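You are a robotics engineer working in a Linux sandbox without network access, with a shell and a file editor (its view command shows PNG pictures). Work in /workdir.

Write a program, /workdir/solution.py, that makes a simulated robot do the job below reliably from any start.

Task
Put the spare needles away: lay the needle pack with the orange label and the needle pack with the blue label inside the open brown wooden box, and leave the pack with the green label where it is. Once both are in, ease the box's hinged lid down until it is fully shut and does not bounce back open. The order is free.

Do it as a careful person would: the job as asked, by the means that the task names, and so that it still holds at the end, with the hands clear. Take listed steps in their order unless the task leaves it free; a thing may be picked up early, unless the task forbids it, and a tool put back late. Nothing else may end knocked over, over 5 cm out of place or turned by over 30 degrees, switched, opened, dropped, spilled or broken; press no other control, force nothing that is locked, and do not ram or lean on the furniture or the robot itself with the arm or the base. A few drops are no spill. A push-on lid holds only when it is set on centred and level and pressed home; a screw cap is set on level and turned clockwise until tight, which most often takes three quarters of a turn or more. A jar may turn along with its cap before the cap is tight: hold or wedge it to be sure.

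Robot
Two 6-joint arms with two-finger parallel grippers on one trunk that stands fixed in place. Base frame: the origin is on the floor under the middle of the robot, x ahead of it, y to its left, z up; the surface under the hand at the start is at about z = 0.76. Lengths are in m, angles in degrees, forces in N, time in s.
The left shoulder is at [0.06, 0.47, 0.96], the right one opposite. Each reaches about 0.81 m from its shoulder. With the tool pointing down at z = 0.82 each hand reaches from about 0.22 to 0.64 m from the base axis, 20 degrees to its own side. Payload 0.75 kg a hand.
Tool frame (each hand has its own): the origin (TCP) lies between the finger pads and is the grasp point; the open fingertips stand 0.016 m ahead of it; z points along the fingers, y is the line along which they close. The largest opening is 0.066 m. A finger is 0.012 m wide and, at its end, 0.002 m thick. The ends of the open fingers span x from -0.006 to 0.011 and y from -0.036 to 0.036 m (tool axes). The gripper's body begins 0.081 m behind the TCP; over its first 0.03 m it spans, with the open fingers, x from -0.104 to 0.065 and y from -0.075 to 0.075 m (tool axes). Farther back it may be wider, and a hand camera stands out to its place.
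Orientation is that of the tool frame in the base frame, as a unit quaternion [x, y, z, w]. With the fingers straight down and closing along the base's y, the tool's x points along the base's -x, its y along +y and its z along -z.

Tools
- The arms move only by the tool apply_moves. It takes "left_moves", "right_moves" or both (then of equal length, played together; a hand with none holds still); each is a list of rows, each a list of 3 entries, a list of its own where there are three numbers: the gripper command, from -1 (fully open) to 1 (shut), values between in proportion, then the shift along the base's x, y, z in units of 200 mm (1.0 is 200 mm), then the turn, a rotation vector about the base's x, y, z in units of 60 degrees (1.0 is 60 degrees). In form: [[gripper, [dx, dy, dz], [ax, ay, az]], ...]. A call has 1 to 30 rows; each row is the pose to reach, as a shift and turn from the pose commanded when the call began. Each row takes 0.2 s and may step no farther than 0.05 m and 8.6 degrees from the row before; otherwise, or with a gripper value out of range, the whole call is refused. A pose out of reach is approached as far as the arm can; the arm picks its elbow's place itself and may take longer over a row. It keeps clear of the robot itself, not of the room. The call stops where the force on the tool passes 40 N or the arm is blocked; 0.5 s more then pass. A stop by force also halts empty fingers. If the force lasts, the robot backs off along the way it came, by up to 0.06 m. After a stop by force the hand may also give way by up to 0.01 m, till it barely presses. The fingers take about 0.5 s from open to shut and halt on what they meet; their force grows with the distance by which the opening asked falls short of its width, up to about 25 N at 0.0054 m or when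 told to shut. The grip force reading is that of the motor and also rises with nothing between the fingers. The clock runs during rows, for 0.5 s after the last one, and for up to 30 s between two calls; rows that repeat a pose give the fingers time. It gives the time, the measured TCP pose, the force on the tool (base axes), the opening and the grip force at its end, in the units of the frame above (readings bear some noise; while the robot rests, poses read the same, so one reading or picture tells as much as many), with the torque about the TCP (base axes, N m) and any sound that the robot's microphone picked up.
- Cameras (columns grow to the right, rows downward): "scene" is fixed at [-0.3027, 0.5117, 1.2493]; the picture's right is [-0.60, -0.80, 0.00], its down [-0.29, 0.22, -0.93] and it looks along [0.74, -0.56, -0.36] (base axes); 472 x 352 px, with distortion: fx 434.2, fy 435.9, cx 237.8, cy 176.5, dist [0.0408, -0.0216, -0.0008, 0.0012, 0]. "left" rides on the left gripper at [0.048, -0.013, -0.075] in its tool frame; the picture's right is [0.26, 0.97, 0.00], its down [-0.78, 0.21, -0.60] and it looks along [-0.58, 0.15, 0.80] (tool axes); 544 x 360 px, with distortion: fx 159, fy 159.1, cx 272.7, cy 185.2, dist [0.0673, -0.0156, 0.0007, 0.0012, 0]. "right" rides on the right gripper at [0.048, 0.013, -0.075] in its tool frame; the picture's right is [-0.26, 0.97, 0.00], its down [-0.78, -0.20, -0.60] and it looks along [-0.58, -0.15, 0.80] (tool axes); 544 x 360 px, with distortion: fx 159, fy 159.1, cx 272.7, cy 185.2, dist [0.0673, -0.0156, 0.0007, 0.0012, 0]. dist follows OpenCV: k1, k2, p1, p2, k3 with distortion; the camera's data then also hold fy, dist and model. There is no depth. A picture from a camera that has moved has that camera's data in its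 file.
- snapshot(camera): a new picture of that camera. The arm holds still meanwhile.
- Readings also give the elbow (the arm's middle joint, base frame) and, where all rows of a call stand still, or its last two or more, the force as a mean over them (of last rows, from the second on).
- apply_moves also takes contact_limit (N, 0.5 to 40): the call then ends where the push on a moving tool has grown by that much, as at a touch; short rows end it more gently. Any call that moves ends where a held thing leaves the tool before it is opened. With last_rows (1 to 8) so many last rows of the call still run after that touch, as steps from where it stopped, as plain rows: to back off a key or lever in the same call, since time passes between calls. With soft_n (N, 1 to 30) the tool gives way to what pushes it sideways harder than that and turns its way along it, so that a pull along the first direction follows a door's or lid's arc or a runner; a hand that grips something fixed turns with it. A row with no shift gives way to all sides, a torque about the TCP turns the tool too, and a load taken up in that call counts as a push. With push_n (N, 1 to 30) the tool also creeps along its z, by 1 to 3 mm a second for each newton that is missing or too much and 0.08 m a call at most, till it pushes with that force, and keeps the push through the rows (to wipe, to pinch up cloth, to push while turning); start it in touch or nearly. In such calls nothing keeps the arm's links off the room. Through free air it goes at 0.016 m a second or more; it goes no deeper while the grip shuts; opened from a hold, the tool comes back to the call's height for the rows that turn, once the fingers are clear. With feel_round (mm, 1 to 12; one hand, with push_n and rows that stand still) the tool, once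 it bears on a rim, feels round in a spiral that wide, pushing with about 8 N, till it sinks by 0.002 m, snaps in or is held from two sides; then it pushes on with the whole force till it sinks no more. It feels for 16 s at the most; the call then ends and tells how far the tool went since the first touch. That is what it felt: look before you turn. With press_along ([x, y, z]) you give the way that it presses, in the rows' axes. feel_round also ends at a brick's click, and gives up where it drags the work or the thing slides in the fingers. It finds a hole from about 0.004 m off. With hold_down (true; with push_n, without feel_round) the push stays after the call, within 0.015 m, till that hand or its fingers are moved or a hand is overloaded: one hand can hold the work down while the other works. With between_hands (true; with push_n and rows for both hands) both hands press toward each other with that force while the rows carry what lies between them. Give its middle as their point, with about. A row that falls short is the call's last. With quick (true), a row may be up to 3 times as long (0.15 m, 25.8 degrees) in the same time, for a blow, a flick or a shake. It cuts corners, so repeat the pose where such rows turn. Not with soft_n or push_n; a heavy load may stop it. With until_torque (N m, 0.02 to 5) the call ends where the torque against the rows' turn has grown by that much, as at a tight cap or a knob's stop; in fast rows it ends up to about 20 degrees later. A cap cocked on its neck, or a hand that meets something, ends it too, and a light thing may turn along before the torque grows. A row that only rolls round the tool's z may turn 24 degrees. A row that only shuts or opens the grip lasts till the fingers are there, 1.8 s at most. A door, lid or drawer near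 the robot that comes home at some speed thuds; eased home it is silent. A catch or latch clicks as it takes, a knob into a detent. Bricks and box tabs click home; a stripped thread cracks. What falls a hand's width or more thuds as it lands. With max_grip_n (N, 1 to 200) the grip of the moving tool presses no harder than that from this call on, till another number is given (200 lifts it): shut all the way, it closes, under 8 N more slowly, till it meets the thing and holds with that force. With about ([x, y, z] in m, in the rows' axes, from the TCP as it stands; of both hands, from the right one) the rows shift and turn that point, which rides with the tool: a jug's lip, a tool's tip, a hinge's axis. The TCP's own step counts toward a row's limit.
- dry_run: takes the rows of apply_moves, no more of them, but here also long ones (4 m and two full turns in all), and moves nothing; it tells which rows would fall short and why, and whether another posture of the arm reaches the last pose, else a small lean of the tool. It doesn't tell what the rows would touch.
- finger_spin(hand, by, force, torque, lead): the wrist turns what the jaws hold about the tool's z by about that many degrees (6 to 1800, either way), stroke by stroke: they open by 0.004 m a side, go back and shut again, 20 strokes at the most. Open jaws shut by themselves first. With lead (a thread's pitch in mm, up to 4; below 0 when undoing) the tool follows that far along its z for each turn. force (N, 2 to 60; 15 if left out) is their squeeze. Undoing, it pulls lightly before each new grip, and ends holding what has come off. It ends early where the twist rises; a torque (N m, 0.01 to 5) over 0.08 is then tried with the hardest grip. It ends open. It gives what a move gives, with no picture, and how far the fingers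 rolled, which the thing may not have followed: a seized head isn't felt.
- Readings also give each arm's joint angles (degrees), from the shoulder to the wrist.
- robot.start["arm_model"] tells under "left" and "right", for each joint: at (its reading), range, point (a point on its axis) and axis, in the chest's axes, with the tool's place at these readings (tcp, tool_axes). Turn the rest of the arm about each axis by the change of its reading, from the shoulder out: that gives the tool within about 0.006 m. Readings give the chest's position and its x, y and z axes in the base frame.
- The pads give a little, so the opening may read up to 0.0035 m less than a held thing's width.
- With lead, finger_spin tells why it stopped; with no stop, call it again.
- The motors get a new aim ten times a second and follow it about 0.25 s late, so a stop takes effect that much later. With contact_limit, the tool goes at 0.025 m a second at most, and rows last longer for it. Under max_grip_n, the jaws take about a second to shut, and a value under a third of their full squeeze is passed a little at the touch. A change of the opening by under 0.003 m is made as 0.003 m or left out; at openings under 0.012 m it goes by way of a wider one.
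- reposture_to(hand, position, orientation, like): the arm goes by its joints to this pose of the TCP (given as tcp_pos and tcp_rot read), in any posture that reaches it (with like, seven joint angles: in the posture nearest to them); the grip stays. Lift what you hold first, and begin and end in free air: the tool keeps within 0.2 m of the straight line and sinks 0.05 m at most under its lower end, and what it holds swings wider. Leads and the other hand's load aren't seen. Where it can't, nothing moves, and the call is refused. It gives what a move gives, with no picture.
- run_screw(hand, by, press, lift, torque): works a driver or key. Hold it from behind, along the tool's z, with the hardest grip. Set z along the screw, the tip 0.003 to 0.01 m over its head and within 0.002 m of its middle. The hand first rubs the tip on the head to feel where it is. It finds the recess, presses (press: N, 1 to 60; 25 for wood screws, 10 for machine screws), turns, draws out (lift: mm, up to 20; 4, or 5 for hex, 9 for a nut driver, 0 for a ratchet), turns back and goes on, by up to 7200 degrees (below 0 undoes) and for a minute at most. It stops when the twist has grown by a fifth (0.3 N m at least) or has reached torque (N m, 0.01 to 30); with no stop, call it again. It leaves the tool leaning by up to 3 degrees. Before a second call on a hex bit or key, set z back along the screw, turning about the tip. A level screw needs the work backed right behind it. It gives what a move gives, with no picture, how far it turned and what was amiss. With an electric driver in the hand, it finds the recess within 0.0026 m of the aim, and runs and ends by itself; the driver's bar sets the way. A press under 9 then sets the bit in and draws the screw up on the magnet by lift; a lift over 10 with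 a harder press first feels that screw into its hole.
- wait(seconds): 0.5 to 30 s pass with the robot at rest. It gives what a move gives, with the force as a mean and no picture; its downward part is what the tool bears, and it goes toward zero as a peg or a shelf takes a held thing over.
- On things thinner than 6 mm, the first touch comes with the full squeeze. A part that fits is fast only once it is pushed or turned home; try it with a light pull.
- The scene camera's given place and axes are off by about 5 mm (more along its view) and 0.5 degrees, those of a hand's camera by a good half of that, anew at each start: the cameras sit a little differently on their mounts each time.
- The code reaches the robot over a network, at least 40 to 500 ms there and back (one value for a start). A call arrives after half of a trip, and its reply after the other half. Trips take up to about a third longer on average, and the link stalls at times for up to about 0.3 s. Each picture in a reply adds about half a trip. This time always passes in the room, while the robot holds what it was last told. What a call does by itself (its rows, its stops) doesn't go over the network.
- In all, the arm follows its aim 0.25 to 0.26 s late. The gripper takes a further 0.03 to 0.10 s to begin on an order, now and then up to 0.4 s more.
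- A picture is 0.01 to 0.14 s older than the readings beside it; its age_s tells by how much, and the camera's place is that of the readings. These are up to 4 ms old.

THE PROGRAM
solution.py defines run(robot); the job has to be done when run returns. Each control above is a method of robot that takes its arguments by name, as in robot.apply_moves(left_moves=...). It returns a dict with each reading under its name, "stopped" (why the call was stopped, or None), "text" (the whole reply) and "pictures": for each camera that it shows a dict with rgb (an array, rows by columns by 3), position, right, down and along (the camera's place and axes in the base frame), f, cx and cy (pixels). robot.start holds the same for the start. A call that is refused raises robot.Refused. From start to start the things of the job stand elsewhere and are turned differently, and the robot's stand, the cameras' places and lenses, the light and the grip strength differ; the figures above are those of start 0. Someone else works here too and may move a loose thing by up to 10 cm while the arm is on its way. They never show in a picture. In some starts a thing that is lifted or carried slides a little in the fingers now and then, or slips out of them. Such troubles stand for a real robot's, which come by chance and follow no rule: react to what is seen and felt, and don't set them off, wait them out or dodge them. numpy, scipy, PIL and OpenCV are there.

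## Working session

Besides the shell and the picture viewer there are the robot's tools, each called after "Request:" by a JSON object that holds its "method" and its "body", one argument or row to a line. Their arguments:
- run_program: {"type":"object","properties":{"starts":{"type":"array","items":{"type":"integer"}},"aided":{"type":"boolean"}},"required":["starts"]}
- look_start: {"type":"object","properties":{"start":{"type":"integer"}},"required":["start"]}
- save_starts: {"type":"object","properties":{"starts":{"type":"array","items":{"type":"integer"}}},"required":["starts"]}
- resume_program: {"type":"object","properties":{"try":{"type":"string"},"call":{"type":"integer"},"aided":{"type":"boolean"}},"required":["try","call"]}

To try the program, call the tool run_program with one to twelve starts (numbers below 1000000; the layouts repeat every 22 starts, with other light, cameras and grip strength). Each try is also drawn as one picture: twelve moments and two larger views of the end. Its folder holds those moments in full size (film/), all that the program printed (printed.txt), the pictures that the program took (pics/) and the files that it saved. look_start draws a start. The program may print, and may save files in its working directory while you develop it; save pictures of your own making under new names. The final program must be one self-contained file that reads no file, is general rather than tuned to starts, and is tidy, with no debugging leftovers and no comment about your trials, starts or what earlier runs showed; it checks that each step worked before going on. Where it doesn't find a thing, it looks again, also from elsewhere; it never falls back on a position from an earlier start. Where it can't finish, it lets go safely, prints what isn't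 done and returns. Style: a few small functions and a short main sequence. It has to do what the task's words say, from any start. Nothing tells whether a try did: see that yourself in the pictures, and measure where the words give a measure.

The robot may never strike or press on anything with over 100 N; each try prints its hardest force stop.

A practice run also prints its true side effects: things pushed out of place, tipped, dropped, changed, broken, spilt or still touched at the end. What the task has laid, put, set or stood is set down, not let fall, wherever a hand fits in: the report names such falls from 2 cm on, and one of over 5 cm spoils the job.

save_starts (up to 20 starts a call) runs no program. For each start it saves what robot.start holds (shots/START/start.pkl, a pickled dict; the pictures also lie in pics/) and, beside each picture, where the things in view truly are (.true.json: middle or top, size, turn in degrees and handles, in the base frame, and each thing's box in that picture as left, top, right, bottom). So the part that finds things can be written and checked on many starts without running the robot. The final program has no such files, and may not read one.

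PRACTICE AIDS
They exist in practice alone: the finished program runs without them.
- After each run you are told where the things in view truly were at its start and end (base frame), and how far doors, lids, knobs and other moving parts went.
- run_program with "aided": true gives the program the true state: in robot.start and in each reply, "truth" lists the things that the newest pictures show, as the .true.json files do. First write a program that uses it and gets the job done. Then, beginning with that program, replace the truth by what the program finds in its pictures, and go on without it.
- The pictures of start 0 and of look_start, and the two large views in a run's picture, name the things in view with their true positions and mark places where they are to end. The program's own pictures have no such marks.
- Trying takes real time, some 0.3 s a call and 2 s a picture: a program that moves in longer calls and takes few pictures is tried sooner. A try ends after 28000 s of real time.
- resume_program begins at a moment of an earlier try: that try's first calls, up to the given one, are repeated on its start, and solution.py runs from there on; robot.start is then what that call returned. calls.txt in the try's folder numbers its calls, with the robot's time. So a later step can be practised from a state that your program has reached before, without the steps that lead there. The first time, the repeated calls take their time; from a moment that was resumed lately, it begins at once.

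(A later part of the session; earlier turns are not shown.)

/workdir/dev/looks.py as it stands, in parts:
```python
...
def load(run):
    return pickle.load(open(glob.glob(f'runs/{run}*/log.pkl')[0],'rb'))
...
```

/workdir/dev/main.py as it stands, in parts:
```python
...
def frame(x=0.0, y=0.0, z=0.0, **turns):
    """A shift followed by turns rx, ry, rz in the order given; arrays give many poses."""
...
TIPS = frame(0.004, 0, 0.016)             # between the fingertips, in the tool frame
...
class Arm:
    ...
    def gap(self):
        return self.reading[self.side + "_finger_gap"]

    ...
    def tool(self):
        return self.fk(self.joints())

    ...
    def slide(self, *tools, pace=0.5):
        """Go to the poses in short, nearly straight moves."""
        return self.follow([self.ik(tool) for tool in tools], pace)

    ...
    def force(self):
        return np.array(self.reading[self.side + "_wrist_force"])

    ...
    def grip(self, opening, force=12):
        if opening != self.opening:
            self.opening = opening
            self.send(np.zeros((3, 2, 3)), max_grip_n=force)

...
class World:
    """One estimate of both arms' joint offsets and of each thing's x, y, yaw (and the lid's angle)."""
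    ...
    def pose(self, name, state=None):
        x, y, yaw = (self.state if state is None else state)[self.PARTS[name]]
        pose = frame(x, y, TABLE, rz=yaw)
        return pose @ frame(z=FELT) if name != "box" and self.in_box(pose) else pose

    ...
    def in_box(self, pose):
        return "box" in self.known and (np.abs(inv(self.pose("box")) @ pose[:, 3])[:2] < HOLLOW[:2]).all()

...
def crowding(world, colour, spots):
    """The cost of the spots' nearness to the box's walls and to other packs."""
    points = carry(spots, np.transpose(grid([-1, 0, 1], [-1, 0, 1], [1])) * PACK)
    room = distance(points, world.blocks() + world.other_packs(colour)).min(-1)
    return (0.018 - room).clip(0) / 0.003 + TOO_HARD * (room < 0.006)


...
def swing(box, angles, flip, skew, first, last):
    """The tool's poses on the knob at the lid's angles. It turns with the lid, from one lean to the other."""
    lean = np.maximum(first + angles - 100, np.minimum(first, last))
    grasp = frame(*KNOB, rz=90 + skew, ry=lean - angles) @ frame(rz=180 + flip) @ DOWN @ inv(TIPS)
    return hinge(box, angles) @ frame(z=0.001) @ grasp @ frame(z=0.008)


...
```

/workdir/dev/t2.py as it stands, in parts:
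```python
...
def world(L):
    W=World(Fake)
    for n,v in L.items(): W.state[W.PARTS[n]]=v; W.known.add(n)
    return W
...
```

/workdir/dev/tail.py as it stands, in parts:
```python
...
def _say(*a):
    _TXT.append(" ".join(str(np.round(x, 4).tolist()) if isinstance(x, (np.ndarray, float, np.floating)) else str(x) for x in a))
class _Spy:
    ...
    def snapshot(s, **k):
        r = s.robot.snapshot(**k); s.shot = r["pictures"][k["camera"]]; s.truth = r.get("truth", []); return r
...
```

View /workdir/dev/a.png

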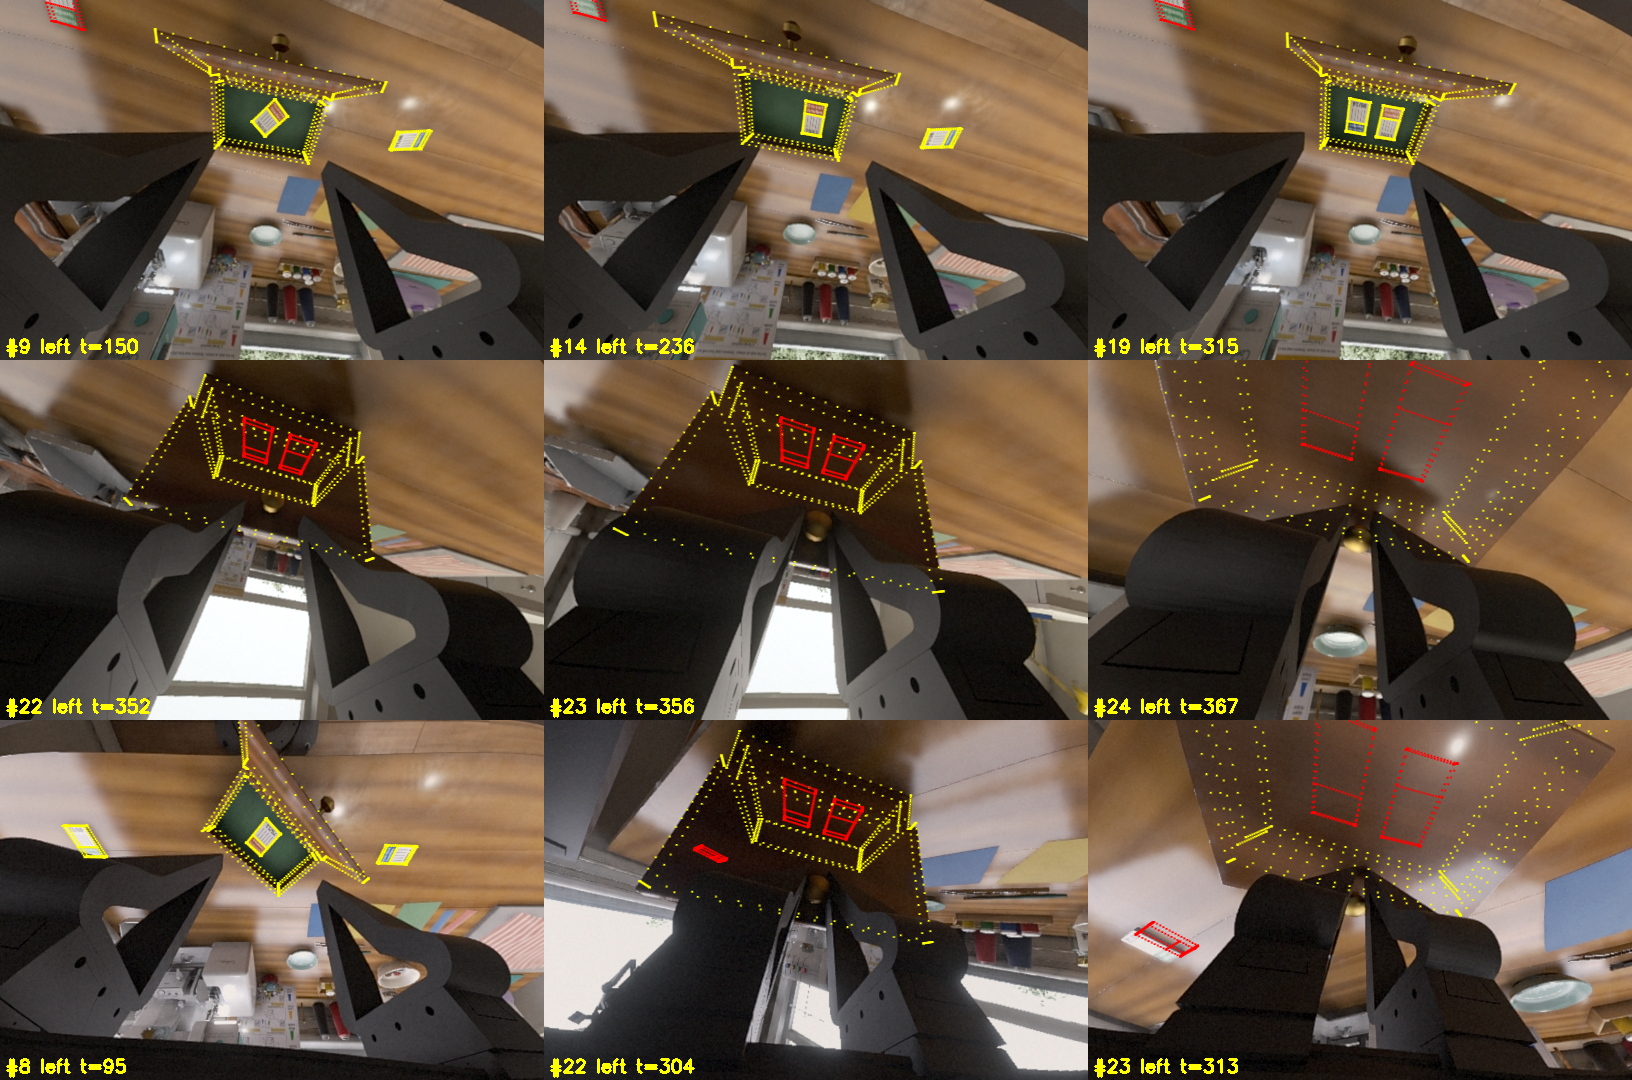

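```bash
cd /workdir && ls runs/010_start2 runs/016_start20; for r in 010_start0 010_start2 010_start3 011_start3; do echo == $r; grep -B9 -A6 "gap 0.000[0-9].*left the tool\|gap 0.0 .*left the tool" runs/$r/log.txt | cut -c1-200; done; tail -5 runs/016_start20/calls.txt | cut -c1-300
```

```text
runs/010_start2:
calls.txt
film
film.png
log.pkl
log.txt
pics
printed.txt
solution.py

runs/016_start20:
calls.txt
film
film.png
log.pkl
log.txt
pics
printed.txt
solution.py
== 010_start0
< plan_swing right [0, 0, 30, 40]
    t=286.6 apply_moves r n=3 pos [0.3165, -0.4223, 1.0485] F [2.5, 0.5, -0.9] gap 0.0393 0.0 
    t=290.9 apply_moves l n=18 pos [0.3343, 0.4225, 1.0534] F [13.7, -4.6, 6.9] gap 0.0659 0.0 
    t=295.5 apply_moves r n=20 pos [0.3529, -0.0629, 0.9633] F [-9.4, -12.8, -1.5] gap 0.0393 0.1 
  LOOK#28 right box:0.66 seen=['box'] box=[0.383, 0.081, -554.088] lid=99.7 off=[1.8, 0.7, -2.5, -5.1, 2.1, 2.0] cpu=0.1
    t=297.8 apply_moves r n=7 pos [0.3601, -0.0318, 0.9331] F [-10.8, -13.3, -0.5] gap 0.0393 0.1 
  LOOK#29 right box:0.73 seen=['box'] box=[0.384, 0.082, -554.027] lid=99.7 off=[1.7, 0.5, -2.2, -4.9, 1.9, 1.9] cpu=0.1
    t=299.8 apply_moves r n=5 pos [0.3651, -0.0168, 0.9072] F [-9.5, -13.0, 1.1] gap 0.0393 0.0 
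    t=302.4 apply_moves r n=3 pos [0.3658, -0.0148, 0.9078] F [-1.9, -4.2, 3.9] gap 0.0126 12.3 
    t=307.2 apply_moves r n=22 pos [0.3967, 0.095, 0.8728] F [-2.2, -3.0, -0.3] gap 0.0001 0.1 {'stopped': 'stopped in row 19 (right hand): the held thing left the tool; the commanded pose is now the 
      TEXT stopped in row 19 (right hand): the held thing left the tool; the commanded pose is now the measured one
    t=310.2 apply_moves r n=12 pos [0.4064, 0.1143, 0.8407] F [-2.5, -4.4, 3.6] gap 0.0001 0.0 
    t=311.7 apply_moves r n=4 pos [0.407, 0.1169, 0.8375] F [-13.9, -21.3, 8.0] gap 0.0001 0.1 
    t=313.1 apply_moves r n=4 pos [0.4074, 0.1178, 0.8357] F [-11.1, -16.8, 13.7] gap 0.0001 0.1 {'heard': 'click'}
      TEXT heard: click
    t=314.2 apply_moves r n=2 pos [0.406, 0.1168, 0.8359] F [-6.7, -10.2, 10.0] gap 0.0 0.1 
== 010_start2
  LOOK#4 left box:0.41 orange:0.86 seen=['orange'] orange=[0.376, -0.022, 136.609] lid=99.9 off=[-0.1, 0.7, -1.4, 0.1, 1.2, -0.7] cpu=0.4
    t=32.5 apply_moves l n=3 pos [0.3817, -0.0127, 0.7841] F [-6.3, 8.2, 3.0] gap 0.0581 0.1 
    t=33.9 apply_moves l n=4 pos [0.3829, -0.0165, 0.7763] F [-9.3, 14.5, 9.1] gap 0.0589 2.1 
    t=35.0 apply_moves l n=2 pos [0.3831, -0.018, 0.7803] F [1.6, -3.5, -2.3] gap 0.0581 0.0 
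    t=37.2 apply_moves l n=3 pos [0.3832, -0.0187, 0.7808] F [-2.5, 4.1, -0.5] gap 0.0353 11.4 
    t=39.3 apply_moves l n=7 pos [0.3816, -0.0162, 0.8392] F [0.5, -1.2, -7.9] gap 0.0353 11.0 
< pick True
> lay left orange
      lay cost 1.0 in box [0.03, 0.0] z [-0.17, 0.02, -0.98]
    t=44.2 apply_moves l n=14 pos [0.3279, 0.1473, 0.8772] F [-3.7, 4.2, -0.2] gap 0.0008 0.0 {'stopped': 'stopped in row 13 (left hand): the held thing left the tool; the commanded pose is now the me
      TEXT stopped in row 13 (left hand): the held thing left the tool; the commanded pose is now the measured one
> find orange
    t=48.3 apply_moves l n=17 pos [0.3245, 0.4212, 1.0421] F [14.1, -3.5, 3.2] gap 0.0008 0.0 
    t=52.9 apply_moves r n=20 pos [0.3416, -0.0301, 1.0052] F [-16.0, -25.6, -10.9] gap 0.0661 0.1 
  LOOK#5 right box:0.51 box:0.51 box:0.46 green:0.80 seen=['box', 'green'] box=[0.307, 0.131, 82.948] green=[0.333, -0.167, 269.837] lid=99.9 off=[-1.0, -0.3, -0.4, 2.2, 1.1, 5.1] cpu=2.3
    t=58.8 apply_moves r n=13 pos [0.364, -0.0491, 0.9991] F [17.3, 27.4, 9.0] gap 0.0661 0.0 
== 010_start3
> plan_swing
< plan_swing left [0, 0, 30, 10]
    t=148.9 apply_moves l n=3 pos [0.3543, 0.0577, 1.0025] F [-0.8, 0.4, -6.0] gap 0.0389 0.1 
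    t=155.0 apply_moves l n=24 pos [0.4326, 0.1875, 0.9678] F [15.2, -8.7, -0.2] gap 0.0389 0.0 
  LOOK#15 left box:0.50 seen=['box'] box=[0.434, 0.052, 359.369] lid=100.2 off=[-0.1, -0.8, 0.4, -0.2, -1.6, -1.8] cpu=0.1
    t=157.3 apply_moves l n=7 pos [0.4331, 0.1646, 0.9343] F [-0.4, 1.5, 4.9] gap 0.0389 0.0 
  LOOK#16 left box:0.54 seen=['box'] box=[0.435, 0.052, 359.362] lid=100.2 off=[0.1, -0.7, 0.4, -0.6, -1.4, -1.6] cpu=0.1
    t=159.2 apply_moves l n=5 pos [0.4327, 0.1481, 0.9059] F [2.2, -0.2, 5.8] gap 0.0389 0.0 
    t=161.8 apply_moves l n=3 pos [0.4321, 0.1477, 0.9043] F [-0.5, 0.2, 3.4] gap 0.0132 12.7 
    t=167.1 apply_moves l n=23 pos [0.435, 0.0214, 0.8597] F [-3.9, 4.6, -1.2] gap 0.0 5.7 {'stopped': 'stopped in row 21 (left hand): the held thing left the tool; the commanded pose is now the measu
      TEXT stopped in row 21 (left hand): the held thing left the tool; the commanded pose is now the measured one
    t=169.7 apply_moves l n=10 pos [0.4325, 0.0086, 0.8373] F [-15.8, 21.0, 0.0] gap 0.0 5.4 
    t=171.1 apply_moves l n=4 pos [0.4338, 0.0063, 0.8306] F [-17.3, 19.9, 6.2] gap 0.0 6.1 
    t=172.5 apply_moves l n=4 pos [0.434, 0.0065, 0.8296] F [9.4, -9.1, 20.8] gap 0.0 6.2 
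    t=174.1 apply_moves l n=5 pos [0.434, 0.0067, 0.8283] F [11.5, -11.3, 28.1] gap 0.0 5.8 {'heard': 'click'}
      TEXT heard: click
== 011_start3
    t=187.4 apply_moves l n=30 pos [0.431, 0.2047, 0.9559] F [15.4, -3.7, -2.6] gap 0.035 0.1 
    t=188.4 apply_moves l n=2 pos [0.4347, 0.2109, 0.9538] F [14.9, -3.3, -2.6] gap 0.035 0.0 
  LOOK#13 left box:0.56 seen=['box'] box=[0.431, 0.05, -0.832] lid=100.1 off=[-0.3, -0.9, 0.6, -0.1, -1.6, -1.7] cpu=0.2
    t=190.8 apply_moves l n=7 pos [0.4299, 0.1732, 0.9275] F [0.2, 2.1, 6.2] gap 0.035 0.1 
  LOOK#14 left box:0.60 seen=['box'] box=[0.432, 0.05, -0.858] lid=100.0 off=[-0.3, -0.4, 0.2, -0.4, -1.2, -1.5] cpu=0.1
    t=192.7 apply_moves l n=5 pos [0.4344, 0.1475, 0.9099] F [-11.7, 6.1, 1.0] gap 0.035 0.0 
    t=195.3 apply_moves l n=3 pos [0.4358, 0.1464, 0.9093] F [-9.0, 3.1, 0.4] gap 0.0156 3.3 
    t=196.6 apply_moves l n=30 pos [0.4306, 0.1417, 0.9061] F [1.9, 1.0, 0.1] gap 0.0132 5.2 {'stopped': 'stopped in row 4 (left hand): the held thing left the tool; the commanded pose is now the meas
      TEXT stopped in row 4 (left hand): the held thing left the tool; the commanded pose is now the measured one
    t=199.2 apply_moves l n=26 pos [0.4289, 0.0831, 0.888] F [4.7, -4.3, 1.1] gap 0.0 22.4 {'stopped': 'stopped in row 8 (left hand): the held thing left the tool; the commanded pose is now the measur
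      TEXT stopped in row 8 (left hand): the held thing left the tool; the commanded pose is now the measured one
    t=200.4 apply_moves l n=3 pos [0.4296, 0.0829, 0.8882] F [1.6, -1.8, 2.7] gap 0.0 23.4 
    t=201.7 apply_moves l n=3 pos [0.4302, 0.0822, 0.8881] F [-0.2, 1.4, 3.6] gap 0.0 22.8 
    t=202.9 apply_moves l n=3 pos [0.4307, 0.082, 0.8873] F [1.9, 0.1, 4.6] gap 0.0 22.8 
    t=204.1 apply_moves l n=3 pos [0.4311, 0.0817, 0.8848] F [1.9, -0.9, 5.3] gap 0.0 22.1 
    t=205.3 apply_moves l n=3 pos [0.4311, 0.0817, 0.8828] F [1.5, -1.3, 5.6] gap 0.0 22.2 
122 377.4 s apply_moves
123 379.2 s apply_moves
124 381.3 s apply_moves
125 381.4 s snapshot
126 392.6 s apply_moves
```

```bash
cd /workdir && cat > dev/tail_x.py <<'E'

_set, _DROP = set_down, [1]
def set_down(arm, tool):
    if _DROP and _W[0].in_box(tool):
        _DROP.pop(); arm.slide(frame(z=0.1) @ tool); arm.grip(0.056); return True
    return _set(arm, tool)
_W, _init, _spots = [], World.__init__, box_spots
def _i(s, r): _init(s, r); _W.append(s)
World.__init__ = _i
def box_spots(world, colour):
    spots, costs = _spots(world, colour); local = (inv(world.pose("box")) @ spots)[:, :2, 3]
    if colour == "blue": return spots, costs
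    far = world.pose("box")[1, 3] > 0.05
    return spots, crowding(world, colour, spots) + norm(local - ((-0.03, 0) if _DROP or not far else (0.042, 0)), axis=1) / 0.003
def shut_lid(world): pass
E
cat dev/main.py dev/tail.py dev/tail_x.py > solution.py && python3 -m py_compile solution.py
```

```text
(no output)
```

Request:
{"method": "run_program", "body": {
  "starts": [20,10],
  "aided": true
}}

```text
start 20: the program ran to its end; ended at 250 s after 77 calls; force stops 0; side effects: none; picture: runs/017_start20/film.png
truly, at the start (base frame, m): needle pack middle [0.372, -0.075, 0.763], turned 149.0 degrees; needle box top [0.371, 0.099, 0.766], turned 95.0 degrees; needle pack middle [0.339, 0.379, 0.763], turned 17.0 degrees; needle box lid middle [0.301, 0.093, 0.864], turned to 100.0 degrees (shut 0.0, open 100.0); needle box middle [0.371, 0.099, 0.782], turned 95.0 degrees; needle pack middle [0.296, -0.2, 0.763], turned -90.0 degrees; woven swatch middle [0.545, 0.334, 0.761], its own corners [[0.486, 0.383, 0.761], [0.479, 0.299, 0.761], [0.603, 0.285, 0.761], [0.61, 0.369, 0.761]], 100% lying open; woven swatch middle [0.54, 0.219, 0.761], its own corners [[0.474, 0.259, 0.761], [0.48, 0.174, 0.761], [0.605, 0.18, 0.761], [0.599, 0.264, 0.761]], 100% lying open; needle air button middle [0.696, -0.04, 0.983], slid to -0.0 (shut 0.0, open 0.003); jersey swatch middle [0.54, 0.444, 0.76], its own corners [[0.475, 0.485, 0.76], [0.479, 0.4, 0.76], [0.604, 0.403, 0.76], [0.6, 0.488, 0.76]], 100% lying open; tweezer leg middle [0.632, 0.288, 0.764], turned to -0.0 degrees (shut 0.0, open 5.0); tweezers middle [0.638, 0.28, 0.764], turned -90.0 degrees; red tension dial middle [0.691, -0.172, 1.026], turned to -0.0 degrees (shut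 -60.0, open 60.0); fabric offcut middle [0.545, 0.522, 0.761], its own corners [[0.497, 0.532, 0.761], [0.501, 0.508, 0.761], [0.593, 0.513, 0.761], [0.588, 0.538, 0.761]], 100% lying open; needle bar middle [0.721, -0.088, 0.927], slid to 0.0 (shut 0.0, open 0.025); green tension dial middle [0.691, -0.199, 1.026], turned to -0.0 degrees (shut -60.0, open 60.0)
truly, at the end (base frame, m): needle pack middle [0.365, 0.143, 0.769], turned -84.0 degrees; needle box top [0.371, 0.099, 0.766], turned 95.0 degrees; needle pack middle [0.373, 0.069, 0.769], turned -85.0 degrees; needle box lid middle [0.3, 0.093, 0.864], turned to 100.0 degrees (shut 0.0, open 100.0); pedal middle [0.542, -0.4, 0.797], turned to -0.0 degrees (shut 0.0, open 12.0); jersey swatch middle [0.54, 0.444, 0.76], its own corners [[0.475, 0.485, 0.76], [0.479, 0.4, 0.76], [0.604, 0.403, 0.76], [0.6, 0.488, 0.76]], 100% lying open; foot control middle [0.542, -0.4, 0.769], turned -90.0 degrees; serger plug middle [0.535, -0.585, 0.801], turned -90.0 degrees; needle pack middle [0.296, -0.2, 0.763], turned -90.0 degrees; woven swatch middle [0.545, 0.334, 0.761], its own corners [[0.486, 0.383, 0.761], [0.479, 0.299, 0.761], [0.603, 0.285, 0.761], [0.61, 0.369, 0.761]], 100% lying open; woven swatch middle [0.54, 0.219, 0.761], its own corners [[0.474, 0.259, 0.761], [0.48, 0.174, 0.761], [0.605, 0.18, 0.761], [0.599, 0.264, 0.761]], 100% lying open; needle box middle [0.371, 0.099, 0.782], turned 95.0 degrees; tailors chalk middle [0.653, 0.496, 0.763], turned -60.0 degrees; tweezer leg middle [0.632, 0.288, 0.764], turned to -0.0 degrees (shut 0.0, open 5.0); tweezers middle [0.638, 0.28, 0.764], turned -90.0 degrees; front cover middle [0.617, -0.23, 0.786], turned to 90.0 degrees (shut 0.0, open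 90.0)
truly, parts that move: needle box lid turns from 0 (shut) to 100 (open) degrees: 100 at the start, 100 to 100 on the way, 100 at the end; needle air button slides from 0 (shut) to 3 (open) mm: -0 at the start, -0 to -0 on the way, -0 at the end; tweezer leg turns from 0 (shut) to 5 (open) degrees: -0 at the start, -0 to -0 on the way, -0 at the end; red tension dial turns from -60 (shut) to 60 (open) degrees: -0 at the start, -0 to -0 on the way, -0 at the end; needle bar slides from 0 (shut) to 25 (open) mm: 0 at the start, 0 to 0 on the way, 0 at the end; green tension dial turns from -60 (shut) to 60 (open) degrees: -0 at the start, -0 to -0 on the way, -0 at the end; pedal turns from 0 (shut) to 12 (open) degrees: -0 at the start, -0 to -0 on the way, -0 at the end; blue tension dial turns from -60 (shut) to 60 (open) degrees: -0 at the start, -0 to -0 on the way, -0 at the end

start 10: the program ran to its end; ended at 259 s after 84 calls; force stops 0; side effects: needle pack was dropped, not set down; needle pack was let fall 8 cm into its place; picture: runs/017_start10/film.png
truly, at the start (base frame, m): needle pack middle [0.442, -0.246, 0.763], turned -164.0 degrees; needle box top [0.326, 0.013, 0.766], turned 46.0 degrees; needle pack middle [0.357, 0.275, 0.763], turned 177.0 degrees; needle box lid middle [0.276, 0.062, 0.864], turned to 100.0 degrees (shut 0.0, open 100.0); needle box middle [0.326, 0.013, 0.782], turned 46.0 degrees; needle pack middle [0.335, -0.327, 0.763], turned -90.0 degrees; woven swatch middle [0.54, 0.169, 0.761], its own corners [[0.474, 0.209, 0.761], [0.48, 0.124, 0.761], [0.605, 0.13, 0.761], [0.599, 0.214, 0.761]], 100% lying open; woven swatch middle [0.545, 0.284, 0.761], its own corners [[0.486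, 0.333, 0.761], [0.479, 0.249, 0.761], [0.603, 0.235, 0.761], [0.61, 0.319, 0.761]], 100% lying open; needle air button middle [0.696, -0.09, 0.983], slid to -0.0 (shut 0.0, open 0.003); red tension dial middle [0.691, -0.222, 1.026], turned to -0.0 degrees (shut -60.0, open 60.0); green tension dial middle [0.691, -0.249, 1.026], turned to -0.0 degrees (shut -60.0, open 60.0); yellow tension dial middle [0.691, -0.275, 1.026], turned to -0.0 degrees (shut -60.0, open 60.0); front cover middle [0.617, -0.28, 0.786], turned to 90.0 degrees (shut 0.0, open 90.0); blue tension dial middle [0.69, -0.301, 1.026], turned to -0.0 degrees (shut -60.0, open 60.0); needle bar middle [0.721, -0.138, 0.927], slid to 0.0 (shut 0.0, open 0.025); tweezer leg middle [0.632, 0.238, 0.764], turned to -0.0 degrees (shut 0.0, open 5.0)
truly, at the end (base frame, m): needle pack middle [0.304, -0.006, 0.769], turned -135.0 degrees; needle box top [0.325, 0.013, 0.766], turned 46.0 degrees; needle pack middle [0.348, 0.034, 0.769], turned -134.0 degrees; needle box lid middle [0.275, 0.062, 0.864], turned to 100.0 degrees (shut 0.0, open 100.0); needle pack middle [0.335, -0.327, 0.763], turned -90.0 degrees; pedal middle [0.542, -0.45, 0.797], turned to -0.0 degrees (shut 0.0, open 12.0); foot control middle [0.542, -0.45, 0.769], turned -90.0 degrees; jersey swatch middle [0.54, 0.394, 0.76], its own corners [[0.475, 0.435, 0.76], [0.479, 0.35, 0.76], [0.604, 0.353, 0.76], [0.6, 0.438, 0.76]], 100% lying open; serger plug middle [0.535, -0.635, 0.801], turned -90.0 degrees; woven swatch middle [0.545, 0.284, 0.761], its own corners [[0.486, 0.333, 0.761], [0.479, 0.249, 0.761], [0.603, 0.235, 0.761], [0.61, 0.319, 0.761]], 100% lying open; blue tension dial middle [0.69, -0.301, 1.026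], turned to -0.0 degrees (shut -60.0, open 60.0); yellow tension dial middle [0.691, -0.275, 1.026], turned to -0.0 degrees (shut -60.0, open 60.0); green tension dial middle [0.691, -0.249, 1.026], turned to -0.0 degrees (shut -60.0, open 60.0); front cover middle [0.617, -0.28, 0.786], turned to 90.0 degrees (shut 0.0, open 90.0); woven swatch middle [0.54, 0.169, 0.761], its own corners [[0.474, 0.209, 0.761], [0.48, 0.124, 0.761], [0.605, 0.13, 0.761], [0.599, 0.214, 0.761]], 100% lying open
truly, parts that move: needle box lid turns from 0 (shut) to 100 (open) degrees: 100 at the start, 100 to 100 on the way, 100 at the end; needle air button slides from 0 (shut) to 3 (open) mm: -0 at the start, -0 to -0 on the way, -0 at the end; red tension dial turns from -60 (shut) to 60 (open) degrees: -0 at the start, -0 to -0 on the way, -0 at the end; green tension dial turns from -60 (shut) to 60 (open) degrees: -0 at the start, -0 to -0 on the way, -0 at the end; yellow tension dial turns from -60 (shut) to 60 (open) degrees: -0 at the start, -0 to -0 on the way, -0 at the end; front cover turns from 0 (shut) to 90 (open) degrees: 90 at the start, 90 to 90 on the way, 90 at the end; blue tension dial turns from -60 (shut) to 60 (open) degrees: -0 at the start, -0 to -0 on the way, -0 at the end; needle bar slides from 0 (shut) to 25 (open) mm: 0 at the start, 0 to 0 on the way, 0 at the end
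```

```bash
cd /workdir && cat > dev/tail_x.py <<'E'

def stow(world, colour): pass
def _tr(world, arm, tag):
    t = arm.robot.robot.snapshot(camera="scene").get("truth", []) + arm.robot.robot.snapshot(camera=arm.side).get("truth", [])
    if tag == 100: _say(str([x for x in t if "box" in str(x)])[:900])
    _say("! ", tag, "tool", (inv(world.pose("box")) @ arm.tool() @ TIPS @ frame(z=-0.008))[:3, 3], "gap", arm.gap(), "F", arm.force(), {x["name"]: [x.get(k) for k in x if k not in ("name", "box", "size", "handles")] for x in t if "box" in x["name"] and "top" not in x})
def ease_down(world, arm, style):
    angles = np.r_[np.arange(100, 14, -4), np.arange(12, -0.1, -1.5)]
    tools = swing(world.pose("box"), angles, *style); _tr(world, arm, 100)
    for i in range(1, len(angles), 3):
        arm.slide(*tools[i:i + 3]); _tr(world, arm, angles[i:i + 3][-1])
    return True
E
cat dev/main.py dev/tail.py dev/tail_x.py > solution.py && python3 -m py_compile solution.py; python3 -c "
import json,glob
print([x for x in json.load(open(glob.glob('shots/20/pics/*scene.true.json')[0])) if 'box' in str(x.get('name',x))][:3])" 2>&1 | cut -c1-1200
```

```text
Traceback (most recent call last):
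  File "<string>", line 3, in <module>
    print([x for x in json.load(open(glob.glob('shots/20/pics/*scene.true.json')[0])) if 'box' in str(x.get('name',x))][:3])
                                                                                                      ^^^^^
AttributeError: 'str' object has no attribute 'get'
```

```bash
cd /workdir && python3 -c "
import json,glob
d=json.load(open(glob.glob('shots/20/pics/*scene.true.json')[0])); print(d.keys())
for k,v in d.items(): print(k, str([x for x in v if 'needle box' in str(x)] if isinstance(v,list) else v)[:1200])"
```

```text
dict_keys(['time_s', 'things'])
time_s 0.0
things [{'name': 'needle box', 'top': [0.371, 0.099, 0.766], 'size': [0.16, 0.09], 'yaw': 95.0}, {'name': 'needle box lid', 'centre': [0.301, 0.093, 0.864], 'handles': [[0.277, 0.091, 0.901]], 'moves': 'turns', 'axis': [0.09, -1.0, 0.0], 'pivot': [0.315, 0.094, 0.805], 'now': 100.0, 'shut_open': [0.0, 100.0], 'box': [215, 144, 295, 238]}, {'name': 'needle box', 'centre': [0.371, 0.099, 0.782], 'size': [0.18, 0.11, 0.045], 'yaw': 95.0, 'tilt': 0, 'foot_top_z': [0.76, 0.805], 'box': [227, 205, 344, 292]}]
```

```bash
cd /workdir && cat > dev/tail_x.py <<'E'

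def stow(world, colour): pass
_B = []
def _tr(world, arm, tag):
    t = arm.robot.robot.snapshot(camera=arm.side).get("truth", [])
    lid = [x for x in t if x["name"] == "needle box lid"]
    if not lid: return _say("! none", tag)
    lid = lid[0]; yaw = np.degrees(np.arctan2(-lid["axis"][1], -lid["axis"][0]))
    if not _B: _B.append(frame(*lid["pivot"], rz=yaw))
    H = world.pose("box") @ frame(0, 0.056, 0.045)
    _say("! ", tag, "lid", lid["now"], "hinge moved", (inv(_B[0]) @ np.r_[lid["pivot"], 1])[:3].round(3), "knob", (inv(_B[0]) @ np.r_[lid["handles"][0], 1])[:3].round(3), "tool", (inv(H) @ arm.tool() @ TIPS @ frame(z=-0.008))[:3, 3].round(3), "gap", arm.gap(), arm.reading[arm.side + "_gripper_force"], "F", arm.force())
def ease_down(world, arm, style):
    angles = np.r_[np.arange(100, 14, -4), np.arange(12, -0.1, -1.5)]
    tools = swing(world.pose("box"), angles, *style); _tr(world, arm, 100)
    for i in range(1, len(angles), 3):
        arm.slide(*tools[i:i + 3]); _tr(world, arm, angles[i:i + 3][-1])
    return True
_ph = press_home
def press_home(arm):
    _ph(arm); _tr(_W[0], arm, "pressed")
_W, _init = [], World.__init__
def _i(s, r): _init(s, r); _W.append(s)
World.__init__ = _i
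E
cat dev/main.py dev/tail.py dev/tail_x.py > solution.py && python3 -m py_compile solution.py
```

```text
(no output)
```

Request:
{"method": "run_program", "body": {
  "starts": [20,38,10],
  "aided": true
}}

```text
start 20: the program ran to its end; ended at 82 s after 46 calls; force stops 0; side effects: none; picture: runs/018_start20/film.png
truly, at the start (base frame, m): needle pack middle [0.372, -0.075, 0.763], turned 149.0 degrees; needle box top [0.371, 0.099, 0.766], turned 95.0 degrees; needle pack middle [0.339, 0.379, 0.763], turned 17.0 degrees; needle box lid middle [0.301, 0.093, 0.864], turned to 100.0 degrees (shut 0.0, open 100.0); needle box middle [0.371, 0.099, 0.782], turned 95.0 degrees; needle pack middle [0.296, -0.2, 0.763], turned -90.0 degrees; woven swatch middle [0.545, 0.334, 0.761], its own corners [[0.486, 0.383, 0.761], [0.479, 0.299, 0.761], [0.603, 0.285, 0.761], [0.61, 0.369, 0.761]], 100% lying open; woven swatch middle [0.54, 0.219, 0.761], its own corners [[0.474, 0.259, 0.761], [0.48, 0.174, 0.761], [0.605, 0.18, 0.761], [0.599, 0.264, 0.761]], 100% lying open; needle air button middle [0.696, -0.04, 0.983], slid to -0.0 (shut 0.0, open 0.003); jersey swatch middle [0.54, 0.444, 0.76], its own corners [[0.475, 0.485, 0.76], [0.479, 0.4, 0.76], [0.604, 0.403, 0.76], [0.6, 0.488, 0.76]], 100% lying open; tweezer leg middle [0.632, 0.288, 0.764], turned to -0.0 degrees (shut 0.0, open 5.0); tweezers middle [0.638, 0.28, 0.764], turned -90.0 degrees; red tension dial middle [0.691, -0.172, 1.026], turned to -0.0 degrees (shut -60.0, open 60.0); fabric offcut middle [0.545, 0.522, 0.761], its own corners [[0.497, 0.532, 0.761], [0.501, 0.508, 0.761], [0.593, 0.513, 0.761], [0.588, 0.538, 0.761]], 100% lying open; needle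 bar middle [0.721, -0.088, 0.927], slid to 0.0 (shut 0.0, open 0.025); green tension dial middle [0.691, -0.199, 1.026], turned to -0.0 degrees (shut -60.0, open 60.0)
truly, at the end (base frame, m): needle pack middle [0.372, -0.075, 0.763], turned 149.0 degrees; needle box top [0.39, 0.104, 0.766], turned 94.0 degrees; needle pack middle [0.339, 0.379, 0.763], turned 17.0 degrees; needle box lid middle [0.394, 0.104, 0.81], turned to -0.0 degrees (shut 0.0, open 100.0); pedal middle [0.542, -0.4, 0.797], turned to -0.0 degrees (shut 0.0, open 12.0); foot control middle [0.542, -0.4, 0.769], turned -90.0 degrees; serger plug middle [0.535, -0.585, 0.801], turned -90.0 degrees; needle pack middle [0.296, -0.2, 0.763], turned -90.0 degrees; jersey swatch middle [0.54, 0.444, 0.76], its own corners [[0.475, 0.485, 0.76], [0.479, 0.4, 0.76], [0.604, 0.403, 0.76], [0.6, 0.488, 0.76]], 100% lying open; woven swatch middle [0.545, 0.334, 0.761], its own corners [[0.486, 0.383, 0.761], [0.479, 0.299, 0.761], [0.603, 0.285, 0.761], [0.61, 0.369, 0.761]], 100% lying open; woven swatch middle [0.54, 0.219, 0.761], its own corners [[0.474, 0.259, 0.761], [0.48, 0.174, 0.761], [0.605, 0.18, 0.761], [0.599, 0.264, 0.761]], 100% lying open; needle box middle [0.39, 0.104, 0.782], turned 94.0 degrees; front cover middle [0.617, -0.23, 0.786], turned to 90.0 degrees (shut 0.0, open 90.0); tweezer leg middle [0.632, 0.288, 0.764], turned to -0.0 degrees (shut 0.0, open 5.0); tweezers middle [0.638, 0.28, 0.764], turned -90.0 degrees
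truly, parts that move: needle box lid turns from 0 (shut) to 100 (open) degrees: 100 at the start, -0 to 100 on the way, -0 at the end; needle air button slides from 0 (shut) to 3 (open) mm: -0 at the start, -0 to -0 on the way, -0 at the end; tweezer leg turns from 0 (shut) to 5 (open) degrees: -0 at the start, -0 to -0 on the way, -0 at the end; red tension dial turns from -60 (shut) to 60 (open) degrees: -0 at the start, -0 to -0 on the way, -0 at the end; needle bar slides from 0 (shut) to 25 (open) mm: 0 at the start, 0 to 0 on the way, 0 at the end; green tension dial turns from -60 (shut) to 60 (open) degrees: -0 at the start, -0 to -0 on the way, -0 at the end; pedal turns from 0 (shut) to 12 (open) degrees: -0 at the start, -0 to -0 on the way, -0 at the end; blue tension dial turns from -60 (shut) to 60 (open) degrees: -0 at the start, -0 to -0 on the way, -0 at the end

start 38: the program ran to its end; ended at 83 s after 42 calls; force stops 0; side effects: none; picture: runs/018_start38/film.png
truly, at the start (base frame, m): needle pack middle [0.428, -0.166, 0.763], turned -46.0 degrees; needle pack middle [0.249, 0.319, 0.763], turned 133.0 degrees; needle box lid middle [0.321, 0.106, 0.864], turned to 100.0 degrees (shut 0.0, open 100.0); pedal middle [0.542, -0.4, 0.797], turned to -0.0 degrees (shut 0.0, open 12.0); serger plug middle [0.535, -0.585, 0.801], turned -90.0 degrees; jersey swatch middle [0.54, 0.444, 0.76], its own corners [[0.475, 0.485, 0.76], [0.479, 0.4, 0.76], [0.604, 0.404, 0.76], [0.6, 0.488, 0.76]], 100% lying open; woven swatch middle [0.545, 0.334, 0.761], its own corners [[0.486, 0.383, 0.761], [0.479, 0.299, 0.761], [0.603, 0.285, 0.761], [0.61, 0.369, 0.761]], 100% lying open; foot control middle [0.542, -0.4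, 0.769], turned -90.0 degrees; fabric offcut middle [0.545, 0.522, 0.761], its own corners [[0.497, 0.532, 0.761], [0.501, 0.508, 0.761], [0.593, 0.513, 0.761], [0.588, 0.538, 0.761]], 100% lying open; fabric offcut middle [0.544, 0.561, 0.761], its own corners [[0.5, 0.583, 0.761], [0.498, 0.559, 0.761], [0.588, 0.541, 0.761], [0.59, 0.565, 0.761]], 100% lying open; woven swatch middle [0.54, 0.219, 0.761], its own corners [[0.474, 0.259, 0.761], [0.48, 0.174, 0.761], [0.605, 0.18, 0.761], [0.599, 0.264, 0.761]], 100% lying open; tailors chalk middle [0.653, 0.435, 0.763], turned -90.0 degrees; tweezers middle [0.638, 0.28, 0.764], turned -90.0 degrees; tweezer leg middle [0.632, 0.288, 0.764], turned to -0.0 degrees (shut 0.0, open 5.0); tailors chalk middle [0.652, 0.496, 0.763], turned -60.0 degrees; needle pack middle [0.335, -0.23, 0.763], turned -90.0 degrees
truly, at the end (base frame, m): needle pack middle [0.428, -0.166, 0.763], turned -46.0 degrees; needle box top [0.29, 0.171, 0.766], turned -149.0 degrees; needle pack middle [0.249, 0.319, 0.763], turned 133.0 degrees; needle box lid middle [0.287, 0.175, 0.81], turned to -0.0 degrees (shut 0.0, open 100.0); pedal middle [0.542, -0.4, 0.797], turned to -0.0 degrees (shut 0.0, open 12.0); needle pack middle [0.335, -0.23, 0.763], turned -90.0 degrees; foot control middle [0.542, -0.4, 0.769], turned -90.0 degrees; serger plug middle [0.535, -0.585, 0.801], turned -90.0 degrees; jersey swatch middle [0.54, 0.444, 0.76], its own corners [[0.475, 0.485, 0.76], [0.479, 0.4, 0.76], [0.604, 0.404, 0.76], [0.6, 0.488, 0.76]], 100% lying open; fabric offcut middle [0.545, 0.522, 0.761], its own corners [[0.497, 0.532, 0.761], [0.501, 0.508, 0.761], [0.593, 0.513, 0.761], [0.588, 0.538, 0.761]], 100% lying open;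 woven swatch middle [0.545, 0.334, 0.761], its own corners [[0.486, 0.383, 0.761], [0.479, 0.299, 0.761], [0.603, 0.285, 0.761], [0.61, 0.369, 0.761]], 100% lying open; needle box middle [0.29, 0.171, 0.782], turned -149.0 degrees; fabric offcut middle [0.544, 0.561, 0.761], its own corners [[0.5, 0.583, 0.761], [0.498, 0.559, 0.761], [0.588, 0.541, 0.761], [0.59, 0.565, 0.761]], 100% lying open; blue tension dial middle [0.691, -0.251, 1.026], turned to -0.0 degrees (shut -60.0, open 60.0); woven swatch middle [0.54, 0.219, 0.761], its own corners [[0.474, 0.259, 0.761], [0.48, 0.174, 0.761], [0.605, 0.18, 0.761], [0.599, 0.264, 0.761]], 100% lying open; yellow tension dial middle [0.691, -0.225, 1.026], turned to -0.0 degrees (shut -60.0, open 60.0)
truly, parts that move: needle box lid turns from 0 (shut) to 100 (open) degrees: 100 at the start, -0 to 100 on the way, -0 at the end; pedal turns from 0 (shut) to 12 (open) degrees: -0 at the start, -0 to -0 on the way, -0 at the end; tweezer leg turns from 0 (shut) to 5 (open) degrees: -0 at the start, -0 to -0 on the way, -0 at the end; green tension dial turns from -60 (shut) to 60 (open) degrees: -0 at the start, -0 to -0 on the way, -0 at the end; front cover turns from 0 (shut) to 90 (open) degrees: 90 at the start, 90 to 90 on the way, 90 at the end; red tension dial turns from -60 (shut) to 60 (open) degrees: -0 at the start, -0 to -0 on the way, -0 at the end; needle air button slides from 0 (shut) to 3 (open) mm: -0 at the start, -0 to -0 on the way, -0 at the end; foot pressure dial turns from -60 (shut) to 60 (open) degrees: -0 at the start, -0 to -0 on the way, -0 at the end

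start 10: the program ran to its end; ended at 78 s after 44 calls; force stops 0; side effects: none; picture: runs/018_start10/film.png
truly, at the start (base frame, m): needle pack middle [0.442, -0.246, 0.763], turned -164.0 degrees; needle box top [0.326, 0.013, 0.766], turned 46.0 degrees; needle pack middle [0.357, 0.275, 0.763], turned 177.0 degrees; needle box lid middle [0.276, 0.062, 0.864], turned to 100.0 degrees (shut 0.0, open 100.0); needle box middle [0.326, 0.013, 0.782], turned 46.0 degrees; needle pack middle [0.335, -0.327, 0.763], turned -90.0 degrees; woven swatch middle [0.54, 0.169, 0.761], its own corners [[0.474, 0.209, 0.761], [0.48, 0.124, 0.761], [0.605, 0.13, 0.761], [0.599, 0.214, 0.761]], 100% lying open; woven swatch middle [0.545, 0.284, 0.761], its own corners [[0.486, 0.333, 0.761], [0.479, 0.249, 0.761], [0.603, 0.235, 0.761], [0.61, 0.319, 0.761]], 100% lying open; needle air button middle [0.696, -0.09, 0.983], slid to -0.0 (shut 0.0, open 0.003); red tension dial middle [0.691, -0.222, 1.026], turned to -0.0 degrees (shut -60.0, open 60.0); green tension dial middle [0.691, -0.249, 1.026], turned to -0.0 degrees (shut -60.0, open 60.0); yellow tension dial middle [0.691, -0.275, 1.026], turned to -0.0 degrees (shut -60.0, open 60.0); front cover middle [0.617, -0.28, 0.786], turned to 90.0 degrees (shut 0.0, open 90.0); blue tension dial middle [0.69, -0.301, 1.026], turned to -0.0 degrees (shut -60.0, open 60.0); needle bar middle [0.721, -0.138, 0.927], slid to 0.0 (shut 0.0, open 0.025); tweezer leg middle [0.632, 0.238, 0.764], turned to -0.0 degrees (shut 0.0, open 5.0)
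truly, at the end (base frame, m): needle pack middle [0.442, -0.246, 0.763], turned -164.0 degrees; needle box top [0.338, 0.009, 0.766], turned 46.0 degrees; needle pack middle [0.357, 0.275, 0.763], turned 177.0 degrees; needle box lid middle [0.341, 0.006, 0.81], turned to -0.0 degrees (shut 0.0, open 100.0); needle pack middle [0.335, -0.327, 0.763], turned -90.0 degrees; pedal middle [0.542, -0.45, 0.797], turned to -0.0 degrees (shut 0.0, open 12.0); foot control middle [0.542, -0.45, 0.769], turned -90.0 degrees; jersey swatch middle [0.54, 0.394, 0.76], its own corners [[0.475, 0.435, 0.76], [0.479, 0.35, 0.76], [0.604, 0.353, 0.76], [0.6, 0.438, 0.76]], 100% lying open; fabric offcut middle [0.545, 0.472, 0.761], its own corners [[0.497, 0.482, 0.761], [0.501, 0.458, 0.761], [0.593, 0.463, 0.761], [0.588, 0.488, 0.761]], 100% lying open; fabric offcut middle [0.544, 0.511, 0.761], its own corners [[0.5, 0.533, 0.761], [0.498, 0.508, 0.761], [0.589, 0.49, 0.761], [0.59, 0.515, 0.761]], 100% lying open; serger plug middle [0.535, -0.635, 0.801], turned -90.0 degrees; woven swatch middle [0.545, 0.284, 0.761], its own corners [[0.486, 0.333, 0.761], [0.479, 0.249, 0.761], [0.603, 0.235, 0.761], [0.61, 0.319, 0.761]], 100% lying open; blue tension dial middle [0.69, -0.301, 1.026], turned to -0.0 degrees (shut -60.0, open 60.0); front cover middle [0.617, -0.28, 0.786], turned to 90.0 degrees (shut 0.0, open 90.0); woven swatch middle [0.54, 0.169, 0.761], its own corners [[0.474, 0.209, 0.761], [0.48, 0.124, 0.761], [0.605, 0.13, 0.761], [0.599, 0.214, 0.761]], 100% lying open
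truly, parts that move: needle box lid turns from 0 (shut) to 100 (open) degrees: 100 at the start, -0 to 100 on the way, -0 at the end; needle air button slides from 0 (shut) to 3 (open) mm: -0 at the start, -0 to -0 on the way, -0 at the end; red tension dial turns from -60 (shut) to 60 (open) degrees: -0 at the start, -0 to -0 on the way, -0 at the end; green tension dial turns from -60 (shut) to 60 (open) degrees: -0 at the start, -0 to -0 on the way, -0 at the end; yellow tension dial turns from -60 (shut) to 60 (open) degrees: -0 at the start, -0 to -0 on the way, -0 at the end; front cover turns from 0 (shut) to 90 (open) degrees: 90 at the start, 90 to 90 on the way, 90 at the end; blue tension dial turns from -60 (shut) to 60 (open) degrees: -0 at the start, -0 to -0 on the way, -0 at the end; needle bar slides from 0 (shut) to 25 (open) mm: 0 at the start, 0 to 0 on the way, 0 at the end
```

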